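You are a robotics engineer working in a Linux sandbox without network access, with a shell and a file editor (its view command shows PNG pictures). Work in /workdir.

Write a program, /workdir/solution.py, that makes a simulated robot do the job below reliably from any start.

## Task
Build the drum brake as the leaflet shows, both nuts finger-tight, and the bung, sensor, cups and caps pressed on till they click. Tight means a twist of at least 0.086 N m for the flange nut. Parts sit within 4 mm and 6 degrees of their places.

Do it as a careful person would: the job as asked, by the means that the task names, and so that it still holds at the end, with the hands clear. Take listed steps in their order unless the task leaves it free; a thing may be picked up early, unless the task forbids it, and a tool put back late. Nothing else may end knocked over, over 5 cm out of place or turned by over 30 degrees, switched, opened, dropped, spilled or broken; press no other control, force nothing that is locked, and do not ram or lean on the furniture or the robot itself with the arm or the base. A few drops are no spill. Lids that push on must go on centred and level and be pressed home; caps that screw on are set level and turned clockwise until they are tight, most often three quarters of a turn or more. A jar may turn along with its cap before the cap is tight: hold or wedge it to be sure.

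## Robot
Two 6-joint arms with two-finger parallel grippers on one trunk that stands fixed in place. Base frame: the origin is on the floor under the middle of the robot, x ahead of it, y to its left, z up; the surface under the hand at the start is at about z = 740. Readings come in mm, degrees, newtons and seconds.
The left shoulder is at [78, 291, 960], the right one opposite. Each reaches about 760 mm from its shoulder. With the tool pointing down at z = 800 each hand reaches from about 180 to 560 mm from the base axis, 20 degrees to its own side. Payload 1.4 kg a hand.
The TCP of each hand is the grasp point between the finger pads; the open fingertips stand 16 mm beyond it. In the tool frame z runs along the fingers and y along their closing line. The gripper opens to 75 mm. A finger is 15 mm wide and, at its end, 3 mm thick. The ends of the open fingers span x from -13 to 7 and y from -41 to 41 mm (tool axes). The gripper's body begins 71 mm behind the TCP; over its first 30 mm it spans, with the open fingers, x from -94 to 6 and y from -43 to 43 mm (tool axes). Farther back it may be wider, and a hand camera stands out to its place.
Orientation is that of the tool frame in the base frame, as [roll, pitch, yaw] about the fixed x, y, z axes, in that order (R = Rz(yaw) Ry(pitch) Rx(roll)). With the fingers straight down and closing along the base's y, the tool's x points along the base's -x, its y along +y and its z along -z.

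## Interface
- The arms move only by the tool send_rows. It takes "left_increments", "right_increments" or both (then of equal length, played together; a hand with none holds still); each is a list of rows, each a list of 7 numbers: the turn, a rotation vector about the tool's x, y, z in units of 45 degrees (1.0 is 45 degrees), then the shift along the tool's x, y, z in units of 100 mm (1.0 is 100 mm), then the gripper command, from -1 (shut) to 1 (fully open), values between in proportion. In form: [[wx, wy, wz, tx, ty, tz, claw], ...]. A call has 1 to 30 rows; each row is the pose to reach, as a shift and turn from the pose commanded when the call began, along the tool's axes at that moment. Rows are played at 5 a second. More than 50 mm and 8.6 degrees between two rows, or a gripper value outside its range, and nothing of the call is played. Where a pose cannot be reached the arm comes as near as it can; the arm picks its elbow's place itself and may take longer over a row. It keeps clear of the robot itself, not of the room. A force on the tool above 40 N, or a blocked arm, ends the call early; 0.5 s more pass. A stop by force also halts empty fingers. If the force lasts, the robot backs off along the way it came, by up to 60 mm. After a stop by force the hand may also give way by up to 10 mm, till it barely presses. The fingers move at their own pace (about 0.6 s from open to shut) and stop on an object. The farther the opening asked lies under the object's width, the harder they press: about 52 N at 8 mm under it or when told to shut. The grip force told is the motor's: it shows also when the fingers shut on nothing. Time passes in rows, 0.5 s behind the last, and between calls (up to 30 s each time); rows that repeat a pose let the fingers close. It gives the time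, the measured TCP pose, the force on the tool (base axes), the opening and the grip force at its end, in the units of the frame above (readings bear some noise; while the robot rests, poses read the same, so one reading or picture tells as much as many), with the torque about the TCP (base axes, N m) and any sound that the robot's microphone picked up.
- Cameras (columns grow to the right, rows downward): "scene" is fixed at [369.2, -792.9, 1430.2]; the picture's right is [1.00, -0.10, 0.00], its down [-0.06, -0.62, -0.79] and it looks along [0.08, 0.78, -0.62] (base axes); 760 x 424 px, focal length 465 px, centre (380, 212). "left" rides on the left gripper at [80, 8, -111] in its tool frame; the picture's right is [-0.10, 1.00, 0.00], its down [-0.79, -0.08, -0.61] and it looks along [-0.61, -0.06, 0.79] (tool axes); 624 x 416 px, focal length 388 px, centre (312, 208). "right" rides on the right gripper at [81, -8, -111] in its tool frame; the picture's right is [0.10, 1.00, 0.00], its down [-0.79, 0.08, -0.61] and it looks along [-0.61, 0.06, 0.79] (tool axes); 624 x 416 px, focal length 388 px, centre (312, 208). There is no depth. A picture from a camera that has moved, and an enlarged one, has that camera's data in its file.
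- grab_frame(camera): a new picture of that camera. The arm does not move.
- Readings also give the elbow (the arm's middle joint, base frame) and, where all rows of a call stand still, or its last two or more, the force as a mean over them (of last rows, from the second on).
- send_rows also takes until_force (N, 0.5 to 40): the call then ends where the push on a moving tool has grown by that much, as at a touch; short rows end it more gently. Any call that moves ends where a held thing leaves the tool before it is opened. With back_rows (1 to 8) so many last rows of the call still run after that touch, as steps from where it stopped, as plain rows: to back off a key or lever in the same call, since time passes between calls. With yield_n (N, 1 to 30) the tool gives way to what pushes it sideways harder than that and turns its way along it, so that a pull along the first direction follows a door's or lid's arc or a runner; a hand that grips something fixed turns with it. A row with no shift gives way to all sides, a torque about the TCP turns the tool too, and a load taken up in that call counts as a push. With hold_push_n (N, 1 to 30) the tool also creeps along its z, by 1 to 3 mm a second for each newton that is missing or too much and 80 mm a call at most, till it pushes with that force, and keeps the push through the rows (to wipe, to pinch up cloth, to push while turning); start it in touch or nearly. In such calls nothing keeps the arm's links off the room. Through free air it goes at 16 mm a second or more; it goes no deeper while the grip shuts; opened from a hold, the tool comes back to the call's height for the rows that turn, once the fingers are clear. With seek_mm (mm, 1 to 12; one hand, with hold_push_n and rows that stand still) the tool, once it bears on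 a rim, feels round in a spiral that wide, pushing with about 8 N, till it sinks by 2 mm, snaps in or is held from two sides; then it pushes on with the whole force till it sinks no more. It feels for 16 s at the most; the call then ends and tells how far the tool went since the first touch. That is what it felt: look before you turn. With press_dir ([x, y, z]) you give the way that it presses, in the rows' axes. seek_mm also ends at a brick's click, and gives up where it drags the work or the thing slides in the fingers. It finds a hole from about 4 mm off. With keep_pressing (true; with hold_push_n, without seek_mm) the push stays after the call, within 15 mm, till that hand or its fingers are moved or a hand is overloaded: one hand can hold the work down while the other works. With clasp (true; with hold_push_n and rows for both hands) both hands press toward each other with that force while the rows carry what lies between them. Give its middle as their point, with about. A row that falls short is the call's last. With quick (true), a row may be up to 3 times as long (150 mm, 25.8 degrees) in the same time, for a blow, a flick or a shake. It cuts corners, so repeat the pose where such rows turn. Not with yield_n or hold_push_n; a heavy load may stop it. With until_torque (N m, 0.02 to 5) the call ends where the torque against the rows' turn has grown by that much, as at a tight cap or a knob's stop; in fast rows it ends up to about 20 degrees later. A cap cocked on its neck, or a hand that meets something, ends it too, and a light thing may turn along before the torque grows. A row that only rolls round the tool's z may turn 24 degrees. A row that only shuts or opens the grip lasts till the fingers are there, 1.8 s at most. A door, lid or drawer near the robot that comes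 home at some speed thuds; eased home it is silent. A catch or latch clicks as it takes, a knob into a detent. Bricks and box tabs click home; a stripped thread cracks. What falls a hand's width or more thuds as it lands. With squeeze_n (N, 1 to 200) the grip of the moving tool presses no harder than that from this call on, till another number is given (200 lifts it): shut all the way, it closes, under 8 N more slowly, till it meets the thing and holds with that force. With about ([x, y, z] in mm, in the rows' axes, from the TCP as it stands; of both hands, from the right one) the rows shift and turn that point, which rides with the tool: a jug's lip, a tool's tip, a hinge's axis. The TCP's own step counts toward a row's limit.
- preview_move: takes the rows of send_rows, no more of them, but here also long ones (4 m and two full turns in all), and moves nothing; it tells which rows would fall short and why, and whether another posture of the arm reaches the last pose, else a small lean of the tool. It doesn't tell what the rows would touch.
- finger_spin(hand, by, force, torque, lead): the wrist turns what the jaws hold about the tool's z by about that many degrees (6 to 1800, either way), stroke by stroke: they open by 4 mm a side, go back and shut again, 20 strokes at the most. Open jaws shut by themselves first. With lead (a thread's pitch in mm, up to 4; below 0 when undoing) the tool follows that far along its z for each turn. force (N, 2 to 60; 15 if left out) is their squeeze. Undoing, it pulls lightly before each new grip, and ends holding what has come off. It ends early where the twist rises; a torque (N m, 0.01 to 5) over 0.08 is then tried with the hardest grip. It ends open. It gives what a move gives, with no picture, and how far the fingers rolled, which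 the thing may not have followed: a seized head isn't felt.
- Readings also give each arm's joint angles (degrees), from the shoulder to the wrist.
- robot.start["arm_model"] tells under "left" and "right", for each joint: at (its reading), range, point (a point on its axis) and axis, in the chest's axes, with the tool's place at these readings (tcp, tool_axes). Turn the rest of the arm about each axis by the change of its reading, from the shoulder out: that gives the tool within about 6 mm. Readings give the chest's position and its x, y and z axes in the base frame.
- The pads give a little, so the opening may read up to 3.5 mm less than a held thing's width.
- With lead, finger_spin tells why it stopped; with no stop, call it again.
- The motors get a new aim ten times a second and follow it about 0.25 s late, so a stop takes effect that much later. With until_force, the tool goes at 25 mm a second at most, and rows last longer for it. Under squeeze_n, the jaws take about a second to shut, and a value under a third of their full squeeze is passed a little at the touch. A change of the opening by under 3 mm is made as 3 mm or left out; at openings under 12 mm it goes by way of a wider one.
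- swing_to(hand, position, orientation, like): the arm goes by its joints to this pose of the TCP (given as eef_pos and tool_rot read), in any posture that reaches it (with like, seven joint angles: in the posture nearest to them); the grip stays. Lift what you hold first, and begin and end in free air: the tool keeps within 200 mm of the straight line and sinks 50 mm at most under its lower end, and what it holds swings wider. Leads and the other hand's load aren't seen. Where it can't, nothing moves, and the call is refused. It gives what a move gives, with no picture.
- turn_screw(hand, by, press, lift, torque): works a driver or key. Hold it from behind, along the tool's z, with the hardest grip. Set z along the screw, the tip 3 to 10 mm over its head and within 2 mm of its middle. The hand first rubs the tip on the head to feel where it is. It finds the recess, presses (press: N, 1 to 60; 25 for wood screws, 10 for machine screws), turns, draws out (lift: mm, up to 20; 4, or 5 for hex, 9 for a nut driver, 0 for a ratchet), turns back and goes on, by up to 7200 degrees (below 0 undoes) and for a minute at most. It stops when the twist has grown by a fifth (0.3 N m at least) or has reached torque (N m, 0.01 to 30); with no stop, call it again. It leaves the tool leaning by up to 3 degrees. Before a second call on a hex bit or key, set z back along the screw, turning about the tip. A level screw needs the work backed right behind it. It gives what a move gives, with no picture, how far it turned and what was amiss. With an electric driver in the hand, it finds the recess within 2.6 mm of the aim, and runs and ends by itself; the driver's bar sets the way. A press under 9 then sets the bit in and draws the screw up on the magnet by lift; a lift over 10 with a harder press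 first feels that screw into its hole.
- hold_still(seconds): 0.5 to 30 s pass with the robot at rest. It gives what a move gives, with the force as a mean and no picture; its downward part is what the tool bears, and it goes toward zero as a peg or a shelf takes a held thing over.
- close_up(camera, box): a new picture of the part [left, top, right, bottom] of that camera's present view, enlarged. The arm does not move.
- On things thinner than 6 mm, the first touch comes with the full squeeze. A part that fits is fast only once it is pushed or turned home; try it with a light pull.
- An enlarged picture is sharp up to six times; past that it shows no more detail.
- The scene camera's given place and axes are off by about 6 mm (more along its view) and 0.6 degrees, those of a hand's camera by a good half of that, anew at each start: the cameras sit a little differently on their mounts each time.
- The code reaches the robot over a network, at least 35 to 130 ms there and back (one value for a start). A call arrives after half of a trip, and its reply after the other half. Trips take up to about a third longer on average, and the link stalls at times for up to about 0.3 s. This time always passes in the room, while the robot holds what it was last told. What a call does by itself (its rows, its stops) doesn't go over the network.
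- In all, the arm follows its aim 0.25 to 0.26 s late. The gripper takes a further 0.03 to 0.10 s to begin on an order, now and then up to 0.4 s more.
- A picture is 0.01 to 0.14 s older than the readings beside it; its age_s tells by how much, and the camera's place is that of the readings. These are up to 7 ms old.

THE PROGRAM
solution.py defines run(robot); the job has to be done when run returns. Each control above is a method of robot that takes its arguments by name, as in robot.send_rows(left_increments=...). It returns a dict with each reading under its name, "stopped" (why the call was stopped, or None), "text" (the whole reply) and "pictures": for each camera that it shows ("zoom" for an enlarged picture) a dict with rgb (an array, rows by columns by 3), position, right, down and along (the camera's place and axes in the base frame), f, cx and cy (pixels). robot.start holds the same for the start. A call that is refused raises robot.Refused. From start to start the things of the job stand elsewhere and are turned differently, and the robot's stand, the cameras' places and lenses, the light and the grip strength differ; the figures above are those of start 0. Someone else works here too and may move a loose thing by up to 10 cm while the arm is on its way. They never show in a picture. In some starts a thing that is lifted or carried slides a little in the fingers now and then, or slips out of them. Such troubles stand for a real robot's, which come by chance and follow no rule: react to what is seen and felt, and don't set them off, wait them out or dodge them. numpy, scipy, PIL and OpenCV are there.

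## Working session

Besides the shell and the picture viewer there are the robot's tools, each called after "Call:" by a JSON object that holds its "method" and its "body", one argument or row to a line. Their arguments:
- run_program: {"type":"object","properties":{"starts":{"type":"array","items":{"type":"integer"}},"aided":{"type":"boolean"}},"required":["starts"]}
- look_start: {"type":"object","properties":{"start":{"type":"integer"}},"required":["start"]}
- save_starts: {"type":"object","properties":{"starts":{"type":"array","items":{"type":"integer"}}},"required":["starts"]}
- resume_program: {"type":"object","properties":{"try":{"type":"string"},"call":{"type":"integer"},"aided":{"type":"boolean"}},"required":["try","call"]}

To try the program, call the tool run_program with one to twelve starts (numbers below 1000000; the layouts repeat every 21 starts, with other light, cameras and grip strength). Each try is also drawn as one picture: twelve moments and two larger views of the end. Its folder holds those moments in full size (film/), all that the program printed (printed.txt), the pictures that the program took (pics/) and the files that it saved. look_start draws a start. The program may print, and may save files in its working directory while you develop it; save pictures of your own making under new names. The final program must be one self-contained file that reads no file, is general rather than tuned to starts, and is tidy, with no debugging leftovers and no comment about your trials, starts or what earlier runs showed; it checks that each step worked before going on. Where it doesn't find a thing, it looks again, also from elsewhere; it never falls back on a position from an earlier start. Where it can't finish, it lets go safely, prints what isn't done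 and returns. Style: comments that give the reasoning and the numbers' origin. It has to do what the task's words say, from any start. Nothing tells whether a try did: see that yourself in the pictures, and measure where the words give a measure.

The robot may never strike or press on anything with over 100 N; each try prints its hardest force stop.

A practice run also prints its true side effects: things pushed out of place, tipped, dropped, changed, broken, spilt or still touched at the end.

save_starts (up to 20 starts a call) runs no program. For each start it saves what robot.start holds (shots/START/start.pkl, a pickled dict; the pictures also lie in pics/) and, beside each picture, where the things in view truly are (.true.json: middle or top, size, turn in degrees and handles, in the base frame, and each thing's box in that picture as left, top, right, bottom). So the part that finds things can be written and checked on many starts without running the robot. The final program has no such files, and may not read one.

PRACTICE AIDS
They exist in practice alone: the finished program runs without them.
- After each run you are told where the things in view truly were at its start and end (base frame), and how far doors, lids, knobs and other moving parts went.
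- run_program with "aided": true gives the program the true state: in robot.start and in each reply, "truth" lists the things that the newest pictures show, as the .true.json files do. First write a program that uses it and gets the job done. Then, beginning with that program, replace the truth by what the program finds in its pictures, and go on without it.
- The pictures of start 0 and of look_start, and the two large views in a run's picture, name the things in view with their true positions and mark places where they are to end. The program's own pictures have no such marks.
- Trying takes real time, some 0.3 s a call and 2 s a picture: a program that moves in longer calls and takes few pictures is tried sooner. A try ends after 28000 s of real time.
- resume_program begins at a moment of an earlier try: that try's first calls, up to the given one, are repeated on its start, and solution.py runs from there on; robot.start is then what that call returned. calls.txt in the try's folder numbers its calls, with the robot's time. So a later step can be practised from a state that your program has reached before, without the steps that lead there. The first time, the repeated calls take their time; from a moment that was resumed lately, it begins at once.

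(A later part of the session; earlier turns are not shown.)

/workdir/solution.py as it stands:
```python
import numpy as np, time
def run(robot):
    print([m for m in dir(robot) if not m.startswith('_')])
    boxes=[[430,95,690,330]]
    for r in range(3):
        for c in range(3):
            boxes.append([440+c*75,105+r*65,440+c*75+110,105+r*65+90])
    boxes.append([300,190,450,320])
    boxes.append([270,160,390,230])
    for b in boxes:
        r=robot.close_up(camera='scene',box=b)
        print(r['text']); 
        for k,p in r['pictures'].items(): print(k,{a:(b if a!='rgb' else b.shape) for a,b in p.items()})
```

Call:
{"method": "run_program", "body": {
  "starts": [9],
  "aided": true
}}

```text
start 9: the program ran to its end; ended at 1 s after 12 calls; force stops 0; side effects: none; picture: runs/003_start9/film.png
truly, at the start (base frame, mm): wheel cylinder middle [370.0, 208.0, 757.0], turned -100.0 degrees; anchor block middle [386.0, 353.0, 749.0], turned -104.0 degrees; anchor cover plate middle [539.0, 354.0, 754.0], turned -55.0 degrees; leading brake shoe middle [567.0, 195.0, 756.0], turned -80.0 degrees; green hold-down spring middle [440.0, -261.0, 747.0], turned -53.0 degrees; trailing brake shoe middle [557.0, -162.0, 756.0], turned -85.0 degrees; green hold-down spring middle [431.0, -198.0, 747.0], turned -86.0 degrees; handbrake lever middle [662.0, 439.0, 760.0], turned 35.0 degrees; adjuster pawl middle [633.0, 421.0, 760.0], turned 35.0 degrees; adjuster strut middle [582.0, 383.0, 757.0], turned -55.0 degrees; red return spring middle [615.0, -340.0, 746.0], turned -94.0 degrees; blue return spring middle [566.0, -282.0, 746.0], turned -96.0 degrees; spring cup middle [396.0, -247.0, 744.0], turned -115.0 degrees;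 teal pivot cap middle [430.0, -89.0, 745.0], turned -128.0 degrees; flange nut middle [422.0, 184.0, 746.0], turned -64.0 degrees; spring cup middle [444.0, -331.0, 744.0], turned -93.0 degrees
truly, at the end (base frame, mm): wheel cylinder middle [370.0, 208.0, 757.0], turned -100.0 degrees; anchor block middle [386.0, 353.0, 749.0], turned -104.0 degrees; anchor cover plate middle [539.0, 354.0, 754.0], turned -55.0 degrees; leading brake shoe middle [567.0, 195.0, 756.0], turned -80.0 degrees; green hold-down spring middle [440.0, -261.0, 747.0], turned -53.0 degrees; trailing brake shoe middle [557.0, -162.0, 756.0], turned -85.0 degrees; green hold-down spring middle [431.0, -198.0, 747.0], turned -86.0 degrees; handbrake lever middle [662.0, 439.0, 760.0], turned 35.0 degrees; adjuster pawl middle [633.0, 421.0, 760.0], turned 35.0 degrees; adjuster strut middle [582.0, 383.0, 757.0], turned -55.0 degrees; red return spring middle [615.0, -340.0, 746.0], turned -94.0 degrees; blue return spring middle [566.0, -282.0, 746.0], turned -96.0 degrees; spring cup middle [396.0, -247.0, 744.0], turned -115.0 degrees; teal pivot cap middle [430.0, -89.0, 745.0], turned -128.0 degrees; flange nut middle [422.0, 184.0, 746.0], turned -64.0 degrees; spring cup middle [444.0, -331.0, 744.0], turned -93.0 degrees
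0.13, 'rgb': (424, 760, 3)}
4.71 times; it has an f, cx and cy of its own
zoom {'position': array([  58.5, -851.8, 1194.4]), 'right': array([ 0.8733, -0.4872,  0.    ]), 'down': array([-0.1642, -0.2944, -0.9415]), 'along': array([ 0.4587,  0.8222, -0.3371]), 'f': 2744.1, 'cx': -161.8, 'cy': 197.9, 'age_s': 0.066, 'rgb': (424, 760, 3)}
4.71 times; it has an f, cx and cy of its own
zoom {'position': array([  58.5, -851.8, 1194.4]), 'right': array([ 0.8733, -0.4872,  0.    ]), 'down': array([-0.1642, -0.2944, -0.9415]), 'along': array([ 0.4587,  0.8222, -0.3371]), 'f': 2744.1, 'cx': -515.1, 'cy': 197.9, 'age_s': 0.126, 'rgb': (424, 760, 3)}
4.71 times; it has an f, cx and cy of its own
zoom {'position': array([  58.5, -851.8, 1194.4]), 'right': array([ 0.8733, -0.4872,  0.    ]), 'down': array([-0.1642, -0.2944, -0.9415]), 'along': array([ 0.4587,  0.8222, -0.3371]), 'f': 2744.1, 'cx': -868.4, 'cy': 197.9, 'age_s': 0.099, 'rgb': (424, 760, 3)}
4.71 times; it has an f, cx and cy of its own
zoom {'position': array([  58.5, -851.8, 1194.4]), 'right': array([ 0.8733, -0.4872,  0.    ]), 'down': array([-0.1642, -0.2944, -0.9415]), 'along': array([ 0.4587,  0.8222, -0.3371]), 'f': 2744.1, 'cx': -161.8, 'cy': -108.4, 'age_s': 0.083, 'rgb': (424, 760, 3)}
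4.71 times; it has an f, cx and cy of its own
zoom {'position': array([  58.5, -851.8, 1194.4]), 'right': array([ 0.8733, -0.4872,  0.    ]), 'down': array([-0.1642, -0.2944, -0.9415]), 'along': array([ 0.4587,  0.8222, -0.3371]), 'f': 2744.1, 'cx': -515.1, 'cy': -108.4, 'age_s': 0.066, 'rgb': (424, 760, 3)}
4.71 times; it has an f, cx and cy of its own
zoom {'position': array([  58.5, -851.8, 1194.4]), 'right': array([ 0.8733, -0.4872,  0.    ]), 'down': array([-0.1642, -0.2944, -0.9415]), 'along': array([ 0.4587,  0.8222, -0.3371]), 'f': 2744.1, 'cx': -868.4, 'cy': -108.4, 'age_s': 0.116, 'rgb': (424, 760, 3)}
3.26 times; it has an f, cx and cy of its own
zoom {'position': array([  58.5, -851.8, 1194.4]), 'right': array([ 0.8733, -0.4872,  0.    ]), 'down': array([-0.1642, -0.2944, -0.9415]), 'along': array([ 0.4587,  0.8222, -0.3371]), 'f': 1899.7, 'cx': 396.3, 'cy': 71.8, 'age_s': 0.099, 'rgb': (424, 760, 3)}
6.06 times; it has an f, cx and cy of its own
zoom {'position': array([  58.5, -851.8, 1194.4]), 'right': array([ 0.8733, -0.4872,  0.    ]), 'down': array([-0.1642, -0.2944, -0.9415]), 'along': array([ 0.4587,  0.8222, -0.3371]), 'f': 3528.1, 'cx': 682.9, 'cy': 315.0, 'age_s': 0.082, 'rgb': (424, 760, 3)}
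```

```bash
cd /workdir; ls -R runs/003_start9; head -c 1500 runs/003_start9/printed.txt; cat runs/003_start9/calls.txt
```

```text
runs/003_start9:
calls.txt
film
film.png
pics
printed.txt
solution.py

runs/003_start9/film:
00_0s.png
01_0s.png
02_0s.png
03_0s.png
04_0s.png
05_0s.png
06_1s.png
07_1s.png
08_1s.png
09_1s.png
10_1s.png
11_1s.png

runs/003_start9/pics:
000_left.json
000_left.png
000_right.json
000_right.png
000_scene.json
000_scene.png
001_zoom.json
001_zoom.png
002_zoom.json
002_zoom.png
003_zoom.json
003_zoom.png
004_zoom.json
004_zoom.png
005_zoom.json
005_zoom.png
006_zoom.json
006_zoom.png
007_zoom.json
007_zoom.png
008_zoom.json
008_zoom.png
009_zoom.json
009_zoom.png
010_zoom.json
010_zoom.png
011_zoom.json
011_zoom.png
012_zoom.json
012_zoom.png
['Refused', 'start']
1.80 times; it has an f, cx and cy of its own
zoom {'position': array([  58.5, -851.8, 1194.4]), 'right': array([ 0.8733, -0.4872,  0.    ]), 'down': array([-0.1642, -0.2944, -0.9415]), 'along': array([ 0.4587,  0.8222, -0.3371]), 'f': 1050.9, 'cx': 74.4, 'cy': 211.1, 'age_s': 0.124, 'rgb': (424, 760, 3)}
4.71 times; it has an f, cx and cy of its own
zoom {'position': array([  58.5, -851.8, 1194.4]), 'right': array([ 0.8733, -0.4872,  0.    ]), 'down': array([-0.1642, -0.2944, -0.9415]), 'along': array([ 0.4587,  0.8222, -0.3371]), 'f': 2744.1, 'cx': -161.8, 'cy': 504.1, 'age_s': 0.097, 'rgb': (424, 760, 3)}
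4.71 times; it has an f, cx and cy of its own
zoom {'position': array([  58.5, -851.8, 1194.4]), 'right': array([ 0.8733, -0.4872,  0.    ]), 'down': array([-0.1642, -0.2944, -0.9415]), 'along': array([ 0.4587,  0.8222, -0.3371]), 'f': 2744.1, 'cx': -515.1, 'cy': 504.1, 'age_s': 0.09, 'rgb': (424, 760, 3)}
4.71 times; it has an f, cx and cy of its own
zoom {'position': array([  58.5, -851.8, 1194.4]), 'right': array([ 0.8733, -0.4872,  0.    ]), 'down': array([-0.1642, -0.2944, -0.9415]), 'along': array([ 0.4587,  0.8222, -0.3371]), 'f': 2744.1, 'cx': -868.4, 'cy': 504.1, 'age_s': 0.13, 'rgb': (424, 760, 3)}
4.71 times; it has an f, cx and cy of its own
zoom {'position': array([  58.5, -851.8, 1194.4]), 'right': array([ 0.8733, -0.4872,  0.    ]), 'down': array([-0.1642, -0.2944, -0.9415]), 'along': array([ 0.4587,  0.8222, -0.3371]), 'f': 2744.1, 'cx1 0.1 s close_up
2 0.1 s close_up
3 0.2 s close_up
4 0.2 s close_up
5 0.3 s close_up
6 0.3 s close_up
7 0.4 s close_up
8 0.4 s close_up
9 0.5 s close_up
10 0.5 s close_up
11 0.6 s close_up
12 0.6 s close_up
```

View /workdir/runs/003_start9/film.png

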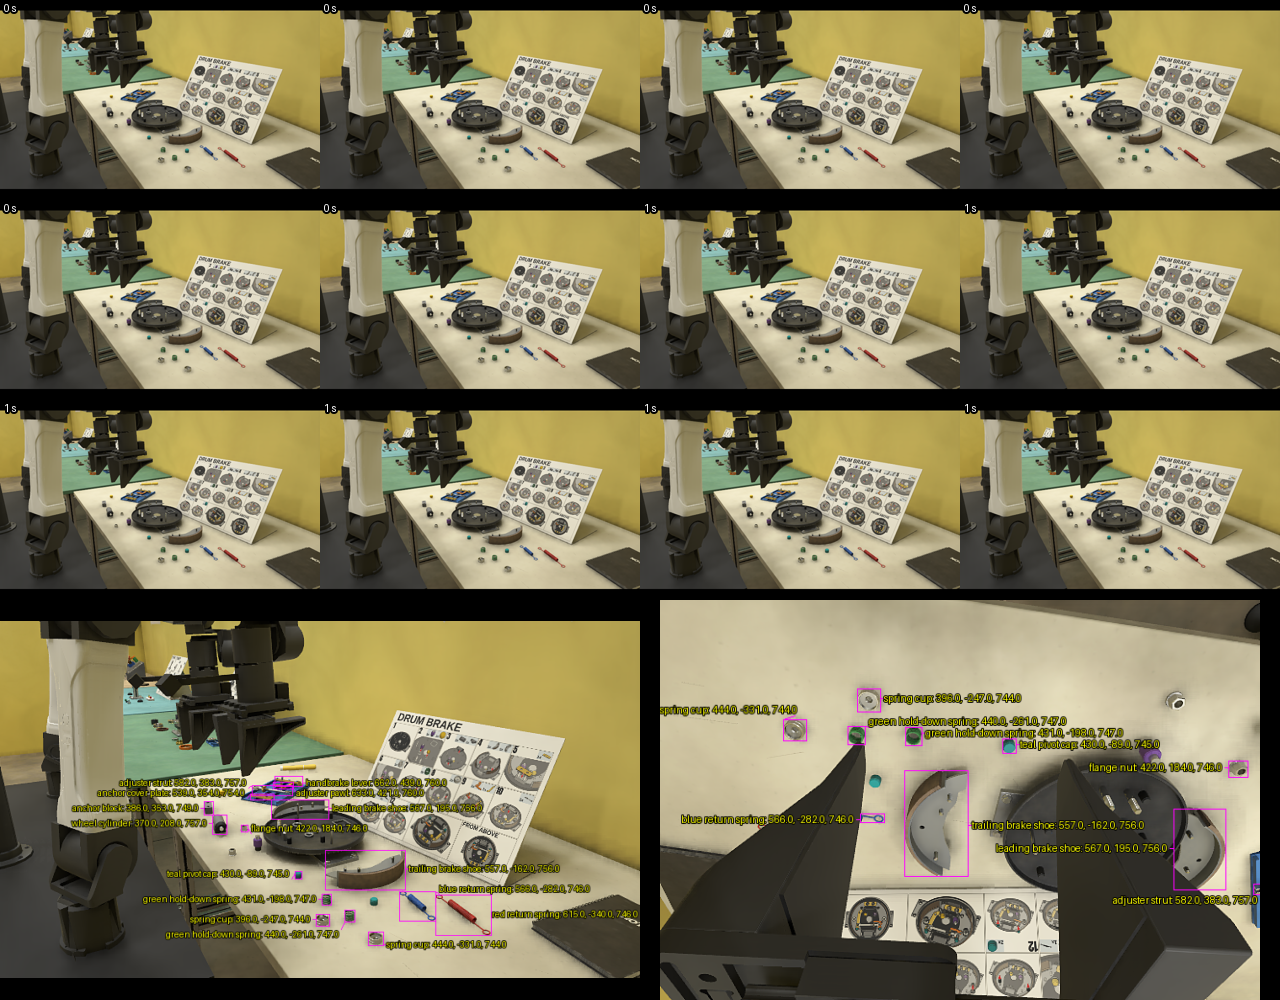

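```bash
cd /workdir; python3 - <<'E'
from PIL import Image
def mont(fs,out,cols=2):
    ims=[Image.open(f) for f in fs]; w,h=ims[0].size
    W=Image.new('RGB',(w*cols,h*((len(ims)+cols-1)//cols)))
    for i,m in enumerate(ims): W.paste(m,((i%cols)*w,(i//cols)*h))
    W.save(out)
p='runs/003_start9/pics/%03d_zoom.png'
mont([p%i for i in (1,2,3,4,5,6)],'v/a.png')
mont([p%i for i in (7,8,9,10,11,12)],'v/b.png')
E
```

```text
(no output)
```

View /workdir/v/a.png

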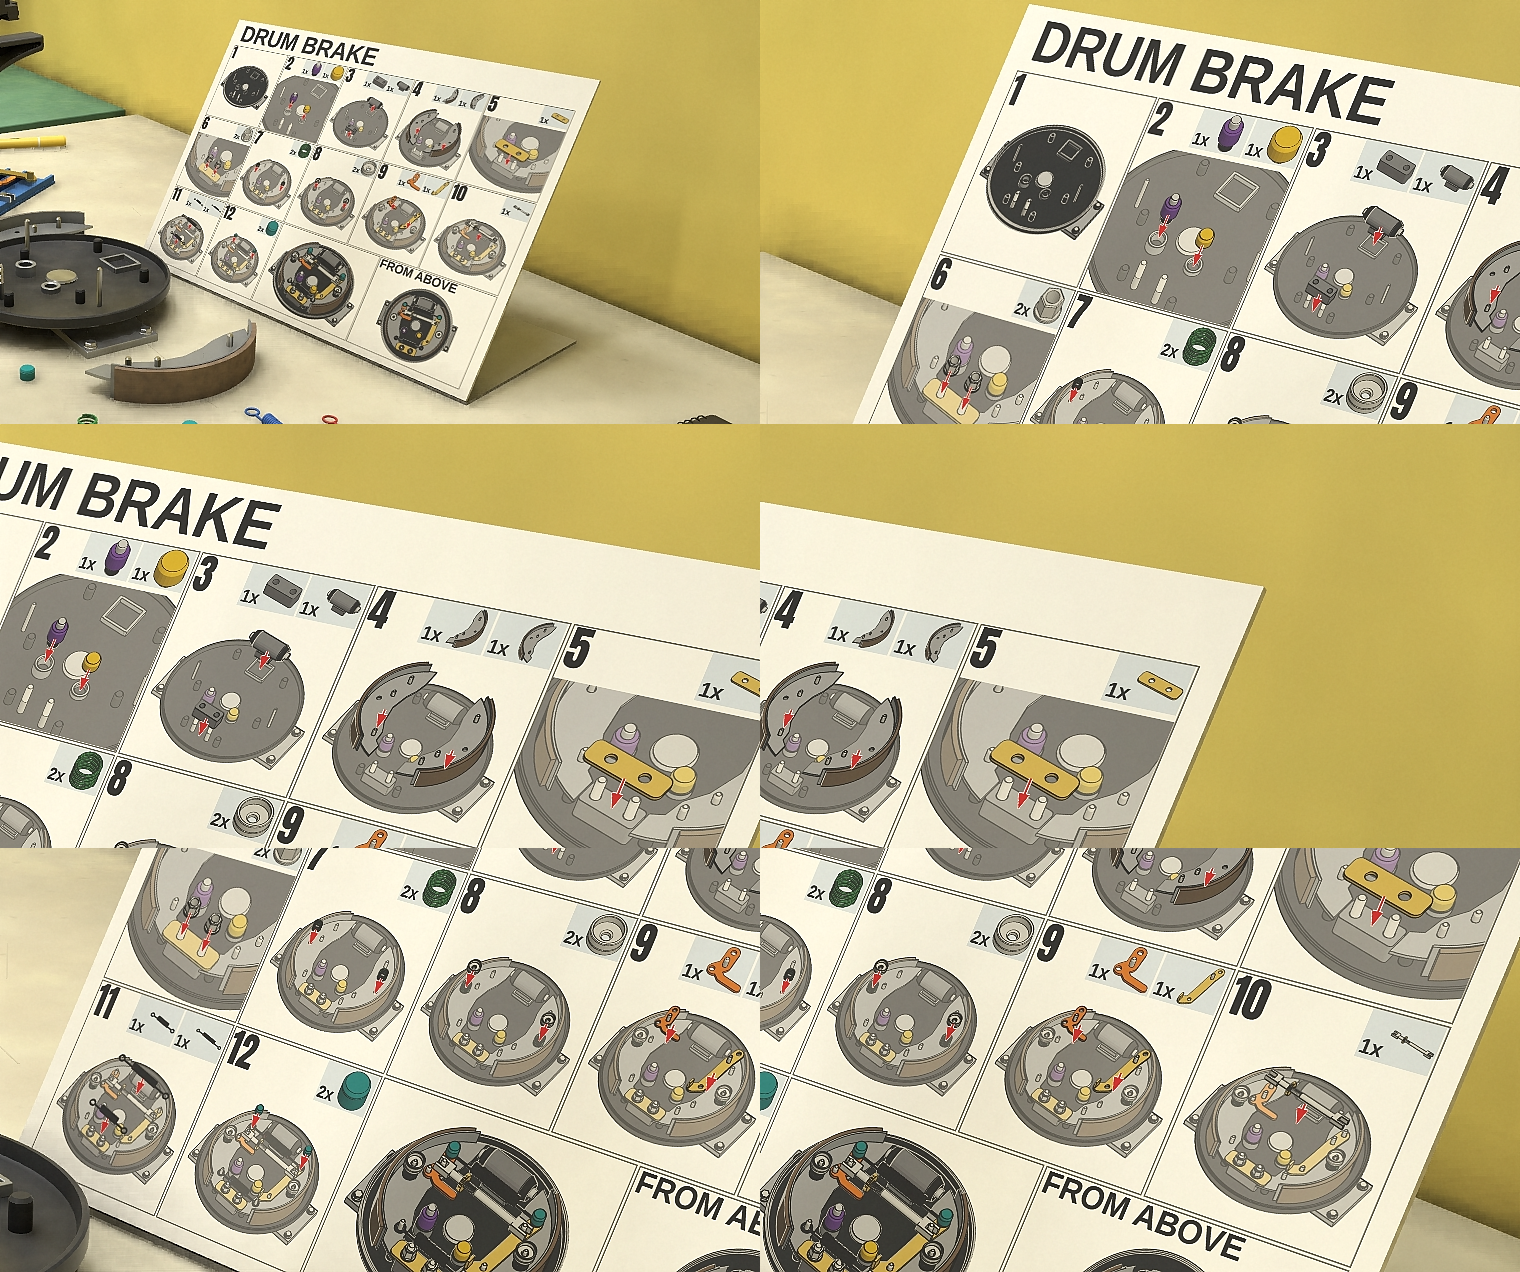

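View /workdir/v/b.png

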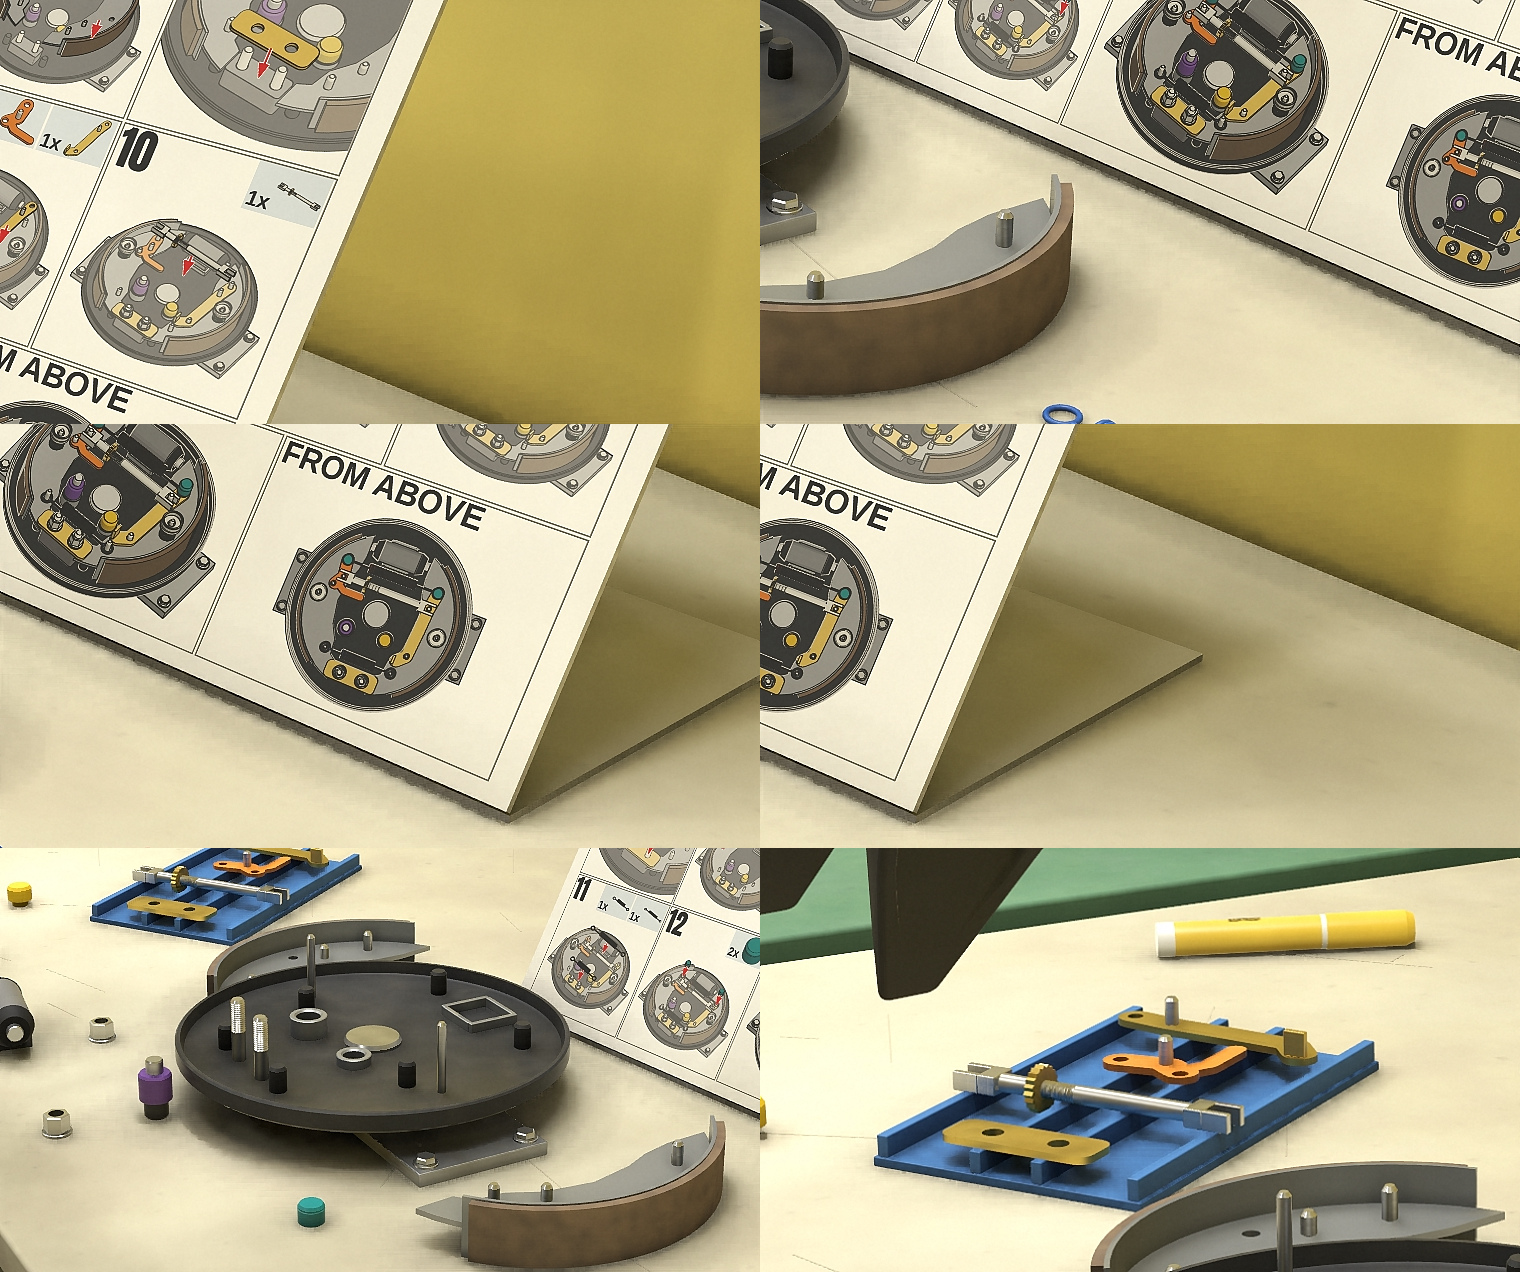

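```bash
cd /workdir
python3 - <<'E'
import json,glob,collections,pickle, numpy as np
rows=collections.defaultdict(list)
for s in range(20):
    th={}
    for f in glob.glob(f'/workdir/shots/{s}/pics/*.true.json'):
        for t in json.load(open(f))['things']:
            th[(t['name'],tuple(t['centre']))]=t
    for k,t in th.items(): rows[k[0]].append((s,*t['centre'],t['yaw']))
    d=pickle.load(open(f'/workdir/shots/{s}/start.pkl','rb'))
    p=d['pictures']
    print(s,d['left_eef_pos'],d['right_eef_pos'],d['chest position'],p['scene']['position'],p['scene']['f'],p['scene']['rgb'].shape,p['left']['f'],p['right']['f'],p['left']['rgb'].shape, d['arm_model']['left']['point'][0])
for n,r in rows.items():
    r=np.array(r)
    dl=np.hypot(r[:,1]-60,r[:,2]-300); dr=np.hypot(r[:,1]-60,r[:,2]+300)
    print(n,len(r),'x',r[:,1].min(),r[:,1].max(),'y',r[:,2].min(),r[:,2].max(),'z',r[:,3].min(),r[:,3].max(),'yaw',r[:,4].min(),r[:,4].max())
    print('    L',np.sort(dl).round().astype(int)[[0,len(r)//4,len(r)//2,-4,-3,-2,-1]],'R',np.sort(dr).round().astype(int)[[0,len(r)//4,len(r)//2,-4,-3,-2,-1]])
E
```

```text
0 [296.6, 152.4, 984.9] [301.4, -142.6, 985.0] [0.1, 0.0, 960.0] [ 369.2 -792.9 1430.2] 465.0 (424, 760, 3) 388.5 388.5 (416, 624, 3) [60.0, 300.0, -40.9]
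1 [263.4, 454.7, 983.9] [255.9, -465.1, 1027.2] [-0.1, 0.0, 959.8] [ 154.2   -2.8 1873.3] 580.2 (424, 760, 3) 388.5 388.5 (416, 624, 3) [60.0, 300.0, -40.9]
2 [246.9, 472.6, 1029.5] [308.1, -132.5, 984.9] [0.1, -0.0, 960.1] [ 207.9 -920.7 1083.3] 582.5 (424, 760, 3) 388.5 388.5 (416, 624, 3) [60.0, 300.0, -40.9]
3 [318.5, 105.8, 984.5] [337.3, -204.9, 985.0] [-0.1, -0.1, 960.0] [ 163.2 -679.5 1482.9] 582.5 (424, 760, 3) 388.5 388.5 (416, 624, 3) [60.0, 300.0, -40.9]
4 [253.1, 101.3, 1030.7] [255.7, -469.3, 984.6] [0.1, -0.3, 960.0] [ 170.2 -575.6 1709.8] 511.1 (424, 760, 3) 388.5 388.5 (416, 624, 3) [60.0, 300.0, -40.9]
5 [307.0, 131.6, 984.9] [301.0, -145.4, 984.7] [0.1, -0.1, 960.0] [ 125.3 1046.1 1674.8] 582.5 (424, 760, 3) 388.5 388.5 (416, 624, 3) [60.0, 300.0, -40.9]
6 [310.7, 122.1, 984.7] [310.2, -124.9, 984.7] [-0.0, -0.1, 960.1] [  73.  -676.5 1454.1] 510.3 (424, 760, 3) 388.5 388.5 (416, 624, 3) [60.0, 300.0, -40.9]
7 [264.4, 457.8, 984.3] [309.0, -127.2, 984.8] [0.0, -0.0, 960.0] [ 150.9 -197.5 1837.5] 491.1 (424, 760, 3) 388.5 388.5 (416, 624, 3) [60.0, 300.0, -40.9]
8 [261.3, 458.0, 1024.5] [304.6, -136.5, 984.9] [-0.0, 0.0, 959.9] [ 105.7 -794.3 1192.8] 552.7 (424, 760, 3) 388.5 388.5 (416, 624, 3) [60.0, 300.0, -40.9]
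9 [302.7, 140.1, 985.0] [293.5, -159.3, 1010.1] [-0.0, 0.0, 960.1] [  58.5 -851.8 1194.4] 582.5 (424, 760, 3) 388.5 388.5 (416, 624, 3) [60.0, 300.0, -40.9]
10 [307.5, 133.5, 984.7] [317.6, -107.7, 984.8] [0.1, -0.0, 960.1] [ 331.1  792.  1570.8] 475.1 (424, 760, 3) 388.5 388.5 (416, 624, 3) [60.0, 300.0, -40.9]
11 [249.4, 470.6, 1008.5] [256.9, -92.7, 1005.3] [-0.2, 0.1, 960.2] [ 170.7 -871.8 1119.4] 558.7 (424, 760, 3) 388.5 388.5 (416, 624, 3) [60.0, 300.0, -40.9]
12 [262.7, 456.2, 1010.9] [295.3, -153.6, 1013.3] [0.1, -0.2, 960.1] [ 246.7 -734.1 1537.6] 465.2 (424, 760, 3) 388.5 388.5 (416, 624, 3) [60.0, 300.0, -40.9]
13 [257.8, 461.0, 1008.9] [261.8, -460.5, 984.1] [-0.0, -0.0, 959.9] [ 213.8  563.1 1719.6] 537.4 (424, 760, 3) 388.5 388.5 (416, 624, 3) [60.0, 300.0, -40.9]
14 [305.3, 134.2, 984.9] [293.6, -156.4, 985.1] [0.1, 0.0, 960.0] [ -30.9 -729.9 1209.3] 582.5 (424, 760, 3) 388.5 388.5 (416, 624, 3) [60.0, 300.0, -40.9]
15 [300.1, 146.2, 1012.2] [306.1, -133.1, 984.8] [-0.1, 0.1, 959.9] [ 311.  -741.4 1388.1] 493.1 (424, 760, 3) 388.5 388.5 (416, 624, 3) [60.0, 300.0, -40.9]
16 [269.5, 447.9, 982.6] [259.7, -96.7, 1030.4] [-0.2, 0.1, 960.2] [ -37.5 -624.9 1378.8] 497.0 (424, 760, 3) 388.5 388.5 (416, 624, 3) [60.0, 300.0, -40.9]
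17 [294.3, 156.7, 985.1] [259.6, -462.8, 984.2] [-0.1, -0.0, 960.0] [ 225.9 -568.3 1666.5] 383.8 (424, 760, 3) 388.5 388.5 (416, 624, 3) [60.0, 300.0, -40.9]
18 [300.8, 144.5, 1017.6] [306.2, -133.9, 984.8] [0.1, -0.1, 960.1] [   79.  -1195.1  1293.1] 582.5 (424, 760, 3) 388.5 388.5 (416, 624, 3) [60.0, 300.0, -40.9]
19 [265.5, 457.2, 983.5] [289.3, -167.2, 984.7] [-0.0, 0.0, 960.0] [ 158.8 -699.3 1447.1] 497.7 (424, 760, 3) 388.5 388.5 (416, 624, 3) [60.0, 300.0, -40.9]
wheel cylinder 20 x 340.0 451.0 y 132.0 302.0 z 757.0 757.0 yaw -119.0 -55.0
    L [286 306 336 371 391 393 403] R [559 595 606 631 631 637 718]
anchor block 20 x 323.0 471.0 y 227.0 382.0 z 749.0 749.0 yaw -127.0 -57.0
    L [263 297 330 376 380 399 419] R [611 678 723 741 741 757 796]
anchor cover plate 20 x 428.0 588.0 y 354.0 455.0 z 754.0 754.0 yaw -115.0 -55.0
    L [381 401 461 493 495 511 536] R [773 787 815 851 861 867 870]
leading brake shoe 20 x 502.0 628.0 y 160.0 260.0 z 756.0 756.0 yaw -124.0 -80.0
    L [449 484 504 518 518 530 583] R [665 690 698 722 735 742 760]
green hold-down spring 39 x 387.0 644.0 y -368.0 -129.0 z 747.0 747.0 yaw -124.0 -53.0
    L [566 678 730 844 845 852 865] R [330 397 448 558 563 584 587]
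trailing brake shoe 20 x 497.0 594.0 y -182.0 -86.0 z 756.0 756.0 yaw -119.0 -58.0
    L [595 614 636 674 677 679 684] R [455 487 503 536 543 564 566]
handbrake lever 20 x 577.0 737.0 y 353.0 461.0 z 760.0 760.0 yaw -25.0 35.0
    L [527 550 600 641 643 658 683] R [842 892 932 950 953 968 973]
adjuster pawl 20 x 543.0 703.0 y 360.0 443.0 z 760.0 760.0 yaw -25.0 35.0
    L [494 516 571 608 610 625 650] R [827 870 901 920 921 946 946]
adjuster strut 20 x 480.0 640.0 y 359.0 433.0 z 757.0 757.0 yaw -115.0 -55.0
    L [432 453 510 545 547 562 587] R [797 822 861 874 880 890 903]
red return spring 20 x 602.0 759.0 y -340.0 -159.0 z 746.0 746.0 yaw -123.0 -62.0
    L [733 830 847 871 879 892 904] R [543 578 592 667 671 697 701]
blue return spring 20 x 553.0 689.0 y -343.0 -175.0 z 746.0 746.0 yaw -124.0 -59.0
    L [746 768 785 820 821 858 859] R [493 508 515 601 604 608 629]
spring cup 40 x 321.0 570.0 y -384.0 -138.0 z 744.0 744.0 yaw -128.0 -56.0
    L [531 652 668 793 795 796 853] R [262 331 375 488 489 502 517]
teal pivot cap 21 x 318.0 472.0 y -218.0 -23.0 z 745.0 745.0 yaw -128.0 -57.0
    L [424 483 499 567 582 599 658] R [313 331 372 426 452 453 462]
flange nut 20 x 316.0 459.0 y -10.0 184.0 z 746.0 746.0 yaw -121.0 -56.0
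    L [318 373 414 420 425 425 437] R [397 477 502 540 579 604 620]
```

```bash
mkdir -p /workdir/dev; cd /workdir/dev; cat > xlib.py <<'E'
import numpy as np, pickle, time, os, sys
from scipy.spatial.transform import Rotation as Rot
import cv2
def rz(a):
    a=np.radians(a); c,s=np.cos(a),np.sin(a); return np.array([[c,-s,0],[s,c,0],[0,0,1.]])
def ry(a):
    a=np.radians(a); c,s=np.cos(a),np.sin(a); return np.array([[c,0,s],[0,1.,0],[-s,0,c]])
def rx(a):
    a=np.radians(a); c,s=np.cos(a),np.sin(a); return np.array([[1.,0,0],[0,c,-s],[0,s,c]])
def T(R=np.eye(3),p=(0,0,0)):
    M=np.eye(4); M[:3,:3]=R; M[:3,3]=p; return M
def inv(M): return T(M[:3,:3].T,-M[:3,:3].T@M[:3,3])
DOWN=np.diag([-1.,1,-1])
def tool(yaw,tilt=0,side=0): return rz(yaw)@ry(-tilt)@rx(side)@DOWN
def rpose(r,h): return T(Rot.from_euler('xyz',r[h+'_tool_rot'],degrees=True).as_matrix(),r[h+'_eef_pos'])
BASE={'left':np.array([60.,300]),'right':np.array([60.,-300])}
def ik(h,M):
    """joints (yaw, shoulder, elbow, pitch, side, roll) or None"""
    R=M[:3,:3]; W=M[:3,3]-44.3*R[:,0]-166.3*R[:,2]
    d=W[:2]-BASE[h]; az=np.degrees(np.arctan2(d[1],d[0])); r=np.hypot(*d)-20
    Q=rz(-az)@R@DOWN   # = ry(-tilt) rx(side) rz(roll)
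    side=np.degrees(np.arcsin(-Q[1,2])); tilt=-np.degrees(np.arctan2(Q[0,2],Q[2,2])); roll=np.degrees(np.arctan2(Q[1,0],Q[1,1]))
    r-=74*np.sin(np.radians(tilt)); z=W[2]+74*np.cos(np.radians(tilt))-960
    L=np.hypot(r,z); a,b=264.,252.3
    if L>a+b: return None
    bend=np.degrees(np.arccos((L*L-a*a-b*b)/(2*a*b)))
    sh=90-np.degrees(np.arctan2(z,r))-np.degrees(np.arccos((L*L+a*a-b*b)/(2*a*L)))
    el=bend+13.76
    return np.array([az,sh,el,180-tilt-sh-el,side,roll]),L
class X:
    def __init__(s,robot):
        s.robot=robot; s.r=robot.start; s.log=[]; s.pics=[]
        s.cmd={h:rpose(s.r,h) for h in('left','right')}; s.g={h:1. for h in s.cmd}
    def rec(s,tag,r):
        d={k:v for k,v in r.items() if k not in('pictures','arm_model')}; d['tag']=tag; d['cmd']={h:m.copy() for h,m in s.cmd.items()}
        if 'left_eef_pos' in r: s.r=r
        s.log.append(d); return r
    def rows(s,h,poses,grip=None,tag='',**kw):
        if grip is not None: s.g[h]=grip
        out=[]
        for P in poses:
            D=inv(s.cmd[h])@P
            out.append(list(Rot.from_matrix(D[:3,:3]).as_rotvec(degrees=True)/45)+list(D[:3,3]/100)+[s.g[h]])
        r=s.robot.send_rows(**{h+'_increments':[[float(v) for v in o] for o in out]},**kw)
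        s.cmd[h]=poses[-1].copy()
        if r['stopped']: print('STOPPED',r['stopped']); s.cmd[h]=rpose(r,h)
        return s.rec(tag,r)
    def go(s,h,M,step=40,grip=None,hold=1,tag='',**kw):
        A=s.cmd[h]; w=Rot.from_matrix(A[:3,:3].T@M[:3,:3]).as_rotvec(); d=M[:3,3]-A[:3,3]
        n=int(max(1,np.ceil(np.linalg.norm(d)/step),np.ceil(np.degrees(np.linalg.norm(w))/7)))
        ps=[T(A[:3,:3]@Rot.from_rotvec(w*k/n).as_matrix(),A[:3,3]+d*k/n) for k in range(1,n+1)]+[M]*hold
        while ps: r=s.rows(h,ps[:30],grip,tag,**kw); ps=ps[30:]
        return r
    def pic(s,cam,box=None,tag=''):
        r=s.robot.grab_frame(camera=cam) if box is None else s.robot.close_up(camera=cam,box=[float(b) for b in box])
        p=dict(list(r['pictures'].values())[0]); p['cam']=cam; p['tag']=tag; p['truth']=r.get('truth')
        p['r']={k:v for k,v in s.r.items() if k not in('pictures','arm_model','truth')}
        s.pics.append(p); return p
    def save(s): pickle.dump({'log':s.log,'pics':s.pics},open('log.pkl','wb'))
E
cat > e1.py <<'E'
def run(robot):
    x=X(robot); print(os.getcwd(), os.path.exists('/workdir/dev'), os.cpu_count(), sys.version)
    try:
        t0=time.time()
        h='left'
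        def show(r,h):
            D=rpose(r,h); C=x.cmd[h]
            print(r['time_s'],'err',(D[:3,3]-C[:3,3]).round(1),Rot.from_matrix(D[:3,:3]@C[:3,:3].T).as_rotvec(degrees=True).round(2),'q',r[h+'_joint angles'],'ik',ik(h,D)[0].round(1),'F',r[h+'_force'],list(r['pictures']),round(time.time()-t0,1))
        for p,yaw,tilt in [((350,200,950),-20,0),((430,100,900),-25,0),((450,70,880),-30,10),((500,40,870),-30,20),((470,60,880),20,5),((480,90,880),-80,5),((520,190,860),-10,10),((520,380,850),10,10),((600,400,850),10,25),((400,300,830),0,0),((350,80,830),-30,0)]:
            r=x.go(h,T(tool(yaw,tilt),p)); show(r,h); x.pic(h,tag=str(p)); print(time.time()-t0)
        print(r['text'])
        M=T(tool(-25,10),(450,100,880)); show(x.go(h,M),h)
        for ax in range(3):
            for d in [1,1,1,1,1,1,-1,-1,-1,-1,-1,-1,-1,-1]:
                M=M.copy(); M[ax,3]+=d; print(ax,d,end=' '); show(x.go(h,M,hold=0),h)
        x.go(h,T(tool(0,0),(300,300,950)))
        h='right'
        for p,yaw,tilt in [((350,-250,950),0,0),((450,-250,830),0,0),((600,-280,850),0,25),((500,-100,860),20,10),((450,0,880),35,10),((350,-20,830),35,0)]:
            r=x.go(h,T(tool(yaw,tilt),p)); show(r,h); x.pic(h,tag=str(p))
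    finally: x.save()
E
cat xlib.py e1.py > ../solution.py
```

```text
(no output)
```

Call:
{"method": "run_program", "body": {
  "starts": [1],
  "aided": true
}}

```text
start 1: the program ran to its end; ended at 68 s after 78 calls; force stops 0; side effects: none; picture: runs/004_start1/film.png
truly, at the start (base frame, mm): wheel cylinder middle [398.0, 240.0, 757.0], turned -89.0 degrees; anchor block middle [471.0, 382.0, 749.0], turned -110.0 degrees; anchor cover plate middle [540.0, 403.0, 754.0], turned -92.0 degrees; leading brake shoe middle [524.0, 176.0, 756.0], turned -84.0 degrees; green hold-down spring middle [559.0, -255.0, 747.0], turned -66.0 degrees; trailing brake shoe middle [510.0, -89.0, 756.0], turned -107.0 degrees; green hold-down spring middle [615.0, -249.0, 747.0], turned -63.0 degrees; handbrake lever middle [689.0, 399.0, 760.0], turned -2.0 degrees; adjuster pawl middle [655.0, 402.0, 760.0], turned -2.0 degrees; adjuster strut middle [592.0, 401.0, 757.0], turned -92.0 degrees; red return spring middle [757.0, -275.0, 746.0], turned -87.0 degrees; blue return spring middle [689.0, -283.0, 746.0], turned -99.0 degrees; spring cup middle [443.0, -276.0, 744.0], turned -62.0 degrees; teal pivot cap middle [465.0, -218.0, 745.0], turned -80.0 degrees; flange nut middle [344.0, 105.0, 746.0], turned -68.0 degrees; spring cup middle [545.0, -330.0, 744.0], turned -73.0 degrees
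truly, at the end (base frame, mm): wheel cylinder middle [398.0, 240.0, 757.0], turned -89.0 degrees; anchor cover plate middle [540.0, 403.0, 754.0], turned -92.0 degrees; leading brake shoe middle [524.0, 176.0, 756.0], turned -84.0 degrees; green hold-down spring middle [559.0, -255.0, 747.0], turned -66.0 degrees; trailing brake shoe middle [510.0, -89.0, 756.0], turned -107.0 degrees; green hold-down spring middle [615.0, -249.0, 747.0], turned -63.0 degrees; handbrake lever middle [689.0, 399.0, 760.0], turned -2.0 degrees; adjuster pawl middle [655.0, 402.0, 760.0], turned -2.0 degrees; adjuster strut middle [592.0, 401.0, 757.0], turned -92.0 degrees; red return spring middle [757.0, -275.0, 746.0], turned -87.0 degrees; blue return spring middle [689.0, -283.0, 746.0], turned -99.0 degrees; spring cup middle [443.0, -276.0, 744.0], turned -62.0 degrees; teal pivot cap middle [465.0, -218.0, 745.0], turned -80.0 degrees; flange nut middle [344.0, 105.0, 746.0], turned -68.0 degrees; spring cup middle [545.0, -330.0, 744.0], turned -73.0 degrees; teal pivot cap middle [397.0, -217.0, 745.0], turned -54.0 degrees
1 49.0 err [2.  0.1 0.3] [-0.13 -0.27 -0.2 ] q [27.3, 39.9, 0.0, 71.4, 58.5, 90.3, 2.1] ik [-27.3  40.   71.2  58.5   0.4   2.1] F [-3.5, 1.8, -0.8] [] 52.2
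2 1 49.8 err [ 1.4  0.2 -0.1] [-0.13 -0.27 -0.2 ] q [27.3, 39.8, 0.0, 71.4, 58.5, 90.3, 2.1] ik [-27.3  39.8  71.4  58.5   0.4   2.1] F [1.5, -0.4, -0.2] [] 52.8
2 -1 50.6 err [1.5 0.3 0.7] [-0.08 -0.18 -0.2 ] q [27.3, 39.8, 0.0, 71.4, 58.5, 90.3, 2.1] ik [-27.3  39.9  71.2  58.7   0.4   2.1] F [1.7, -0.2, 0.8] [] 53.4
2 -1 51.3 err [0.  0.4 0.3] [-0.   0.  -0.2] q [27.4, 39.8, 0.0, 71.7, 58.5, 90.3, 2.1] ik [-27.4  39.8  71.7  58.5   0.4   2.1] F [2.5, -1.9, 0.0] [] 54.6
2 -1 52.1 err [-0.8  0.4 -0.4] [ 0.08  0.18 -0.2 ] q [27.4, 39.8, 0.0, 72.1, 58.2, 90.3, 2.2] ik [-27.4  39.9  71.9  58.4   0.4   2.2] F [1.9, -0.7, -0.8] [] 55.2
2 -1 52.8 err [-0.7  0.7  0.3] [ 0.08  0.18 -0.2 ] q [27.4, 39.9, 0.0, 72.1, 58.2, 90.3, 2.2] ik [-27.4  39.9  72.   58.3   0.4   2.2] F [-1.2, 1.7, -0.5] [] 55.8
2 -1 53.6 err [0.2 1.  1. ] [-0.05  0.13 -0.12] q [27.3, 39.9, 0.0, 72.2, 58.0, 90.3, 2.1] ik [-27.3  40.   71.9  58.2   0.3   2.1] F [1.7, -0.9, 1.7] [] 56.5
2 -1 54.4 err [-1.   0.8  0.1] [ 0.04  0.09 -0.2 ] q [27.4, 39.9, 0.0, 72.6, 57.7, 90.3, 2.1] ik [-27.4  39.8  72.6  57.6   0.4   2.2] F [1.1, -0.5, 0.7] [] 57.2
2 -1 55.1 err [-0.8  1.3  0.3] [ 0.04  0.09 -0.1 ] q [27.3, 39.9, 0.0, 72.7, 57.5, 90.3, 2.1] ik [-27.3  39.9  72.8  57.4   0.4   2.2] F [-1.3, 0.6, -1.0] [] 57.8
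2 -1 55.9 err [-0.3  0.8  0.8] [-0.   0.  -0.2] q [27.3, 39.9, 0.0, 72.8, 57.3, 90.3, 2.1] ik [-27.4  39.9  72.8  57.3   0.4   2.1] F [-1.4, 0.9, 0.4] [] 58.4
60.2 err [ 0.3 -0.7 -0.4] [0.2 0.1 0.2] q [8.3, 14.7, 0.0, 94.8, 70.5, 89.8, 8.1] ik [ 8.3 14.8 94.7 70.5  0.2 -8.1] F [2.8, 0.9, 1.0] [] 62.3
61.8 err [-0.6  0.3  0.9] [ 0.1 -0.  -0.1] q [6.6, 42.4, 0.0, 80.7, 56.8, 89.9, 6.7] ik [ 6.6 42.5 80.5 56.9  0.1 -6.7] F [-3.5, 0.0, 0.6] [] 64.5
63.4 err [-0.4  1.8  1.4] [ 0.09  0.2  -0.06] q [2.4, 52.3, 0.0, 59.0, 43.8, 91.0, 2.3] ik [ 2.4 52.5 58.8 44.  -1.  -2.3] F [0.6, 0.0, -0.3] [] 67.5
65.4 err [ 1.6 -1.9  0.4] [-0.08 -0.35  0.16] q [24.1, 53.7, 0.0, 52.8, 63.3, 90.9, 3.9] ik [24.1 53.7 52.8 63.3 -0.9 -3.9] F [-3.8, -0.7, -0.8] [] 70.2
66.9 err [ 0.2  1.1 -1.2] [-0.02 -0.14 -0.22] q [37.6, 57.5, 0.0, 41.4, 71.0, 90.6, 2.8] ik [37.6 57.6 41.1 71.1 -0.6 -2.8] F [-2.8, -2.6, -0.6] [] 72.2
68.3 err [-0.6 -1.4 -2.2] [-0.36 -0.01  0.2 ] q [43.2, 45.1, 0.0, 76.8, 58.3, 90.3, 7.9] ik [43.1 45.  76.9 58.3 -0.3 -7.9] F [1.5, 1.6, -0.5] [] 74.7
```

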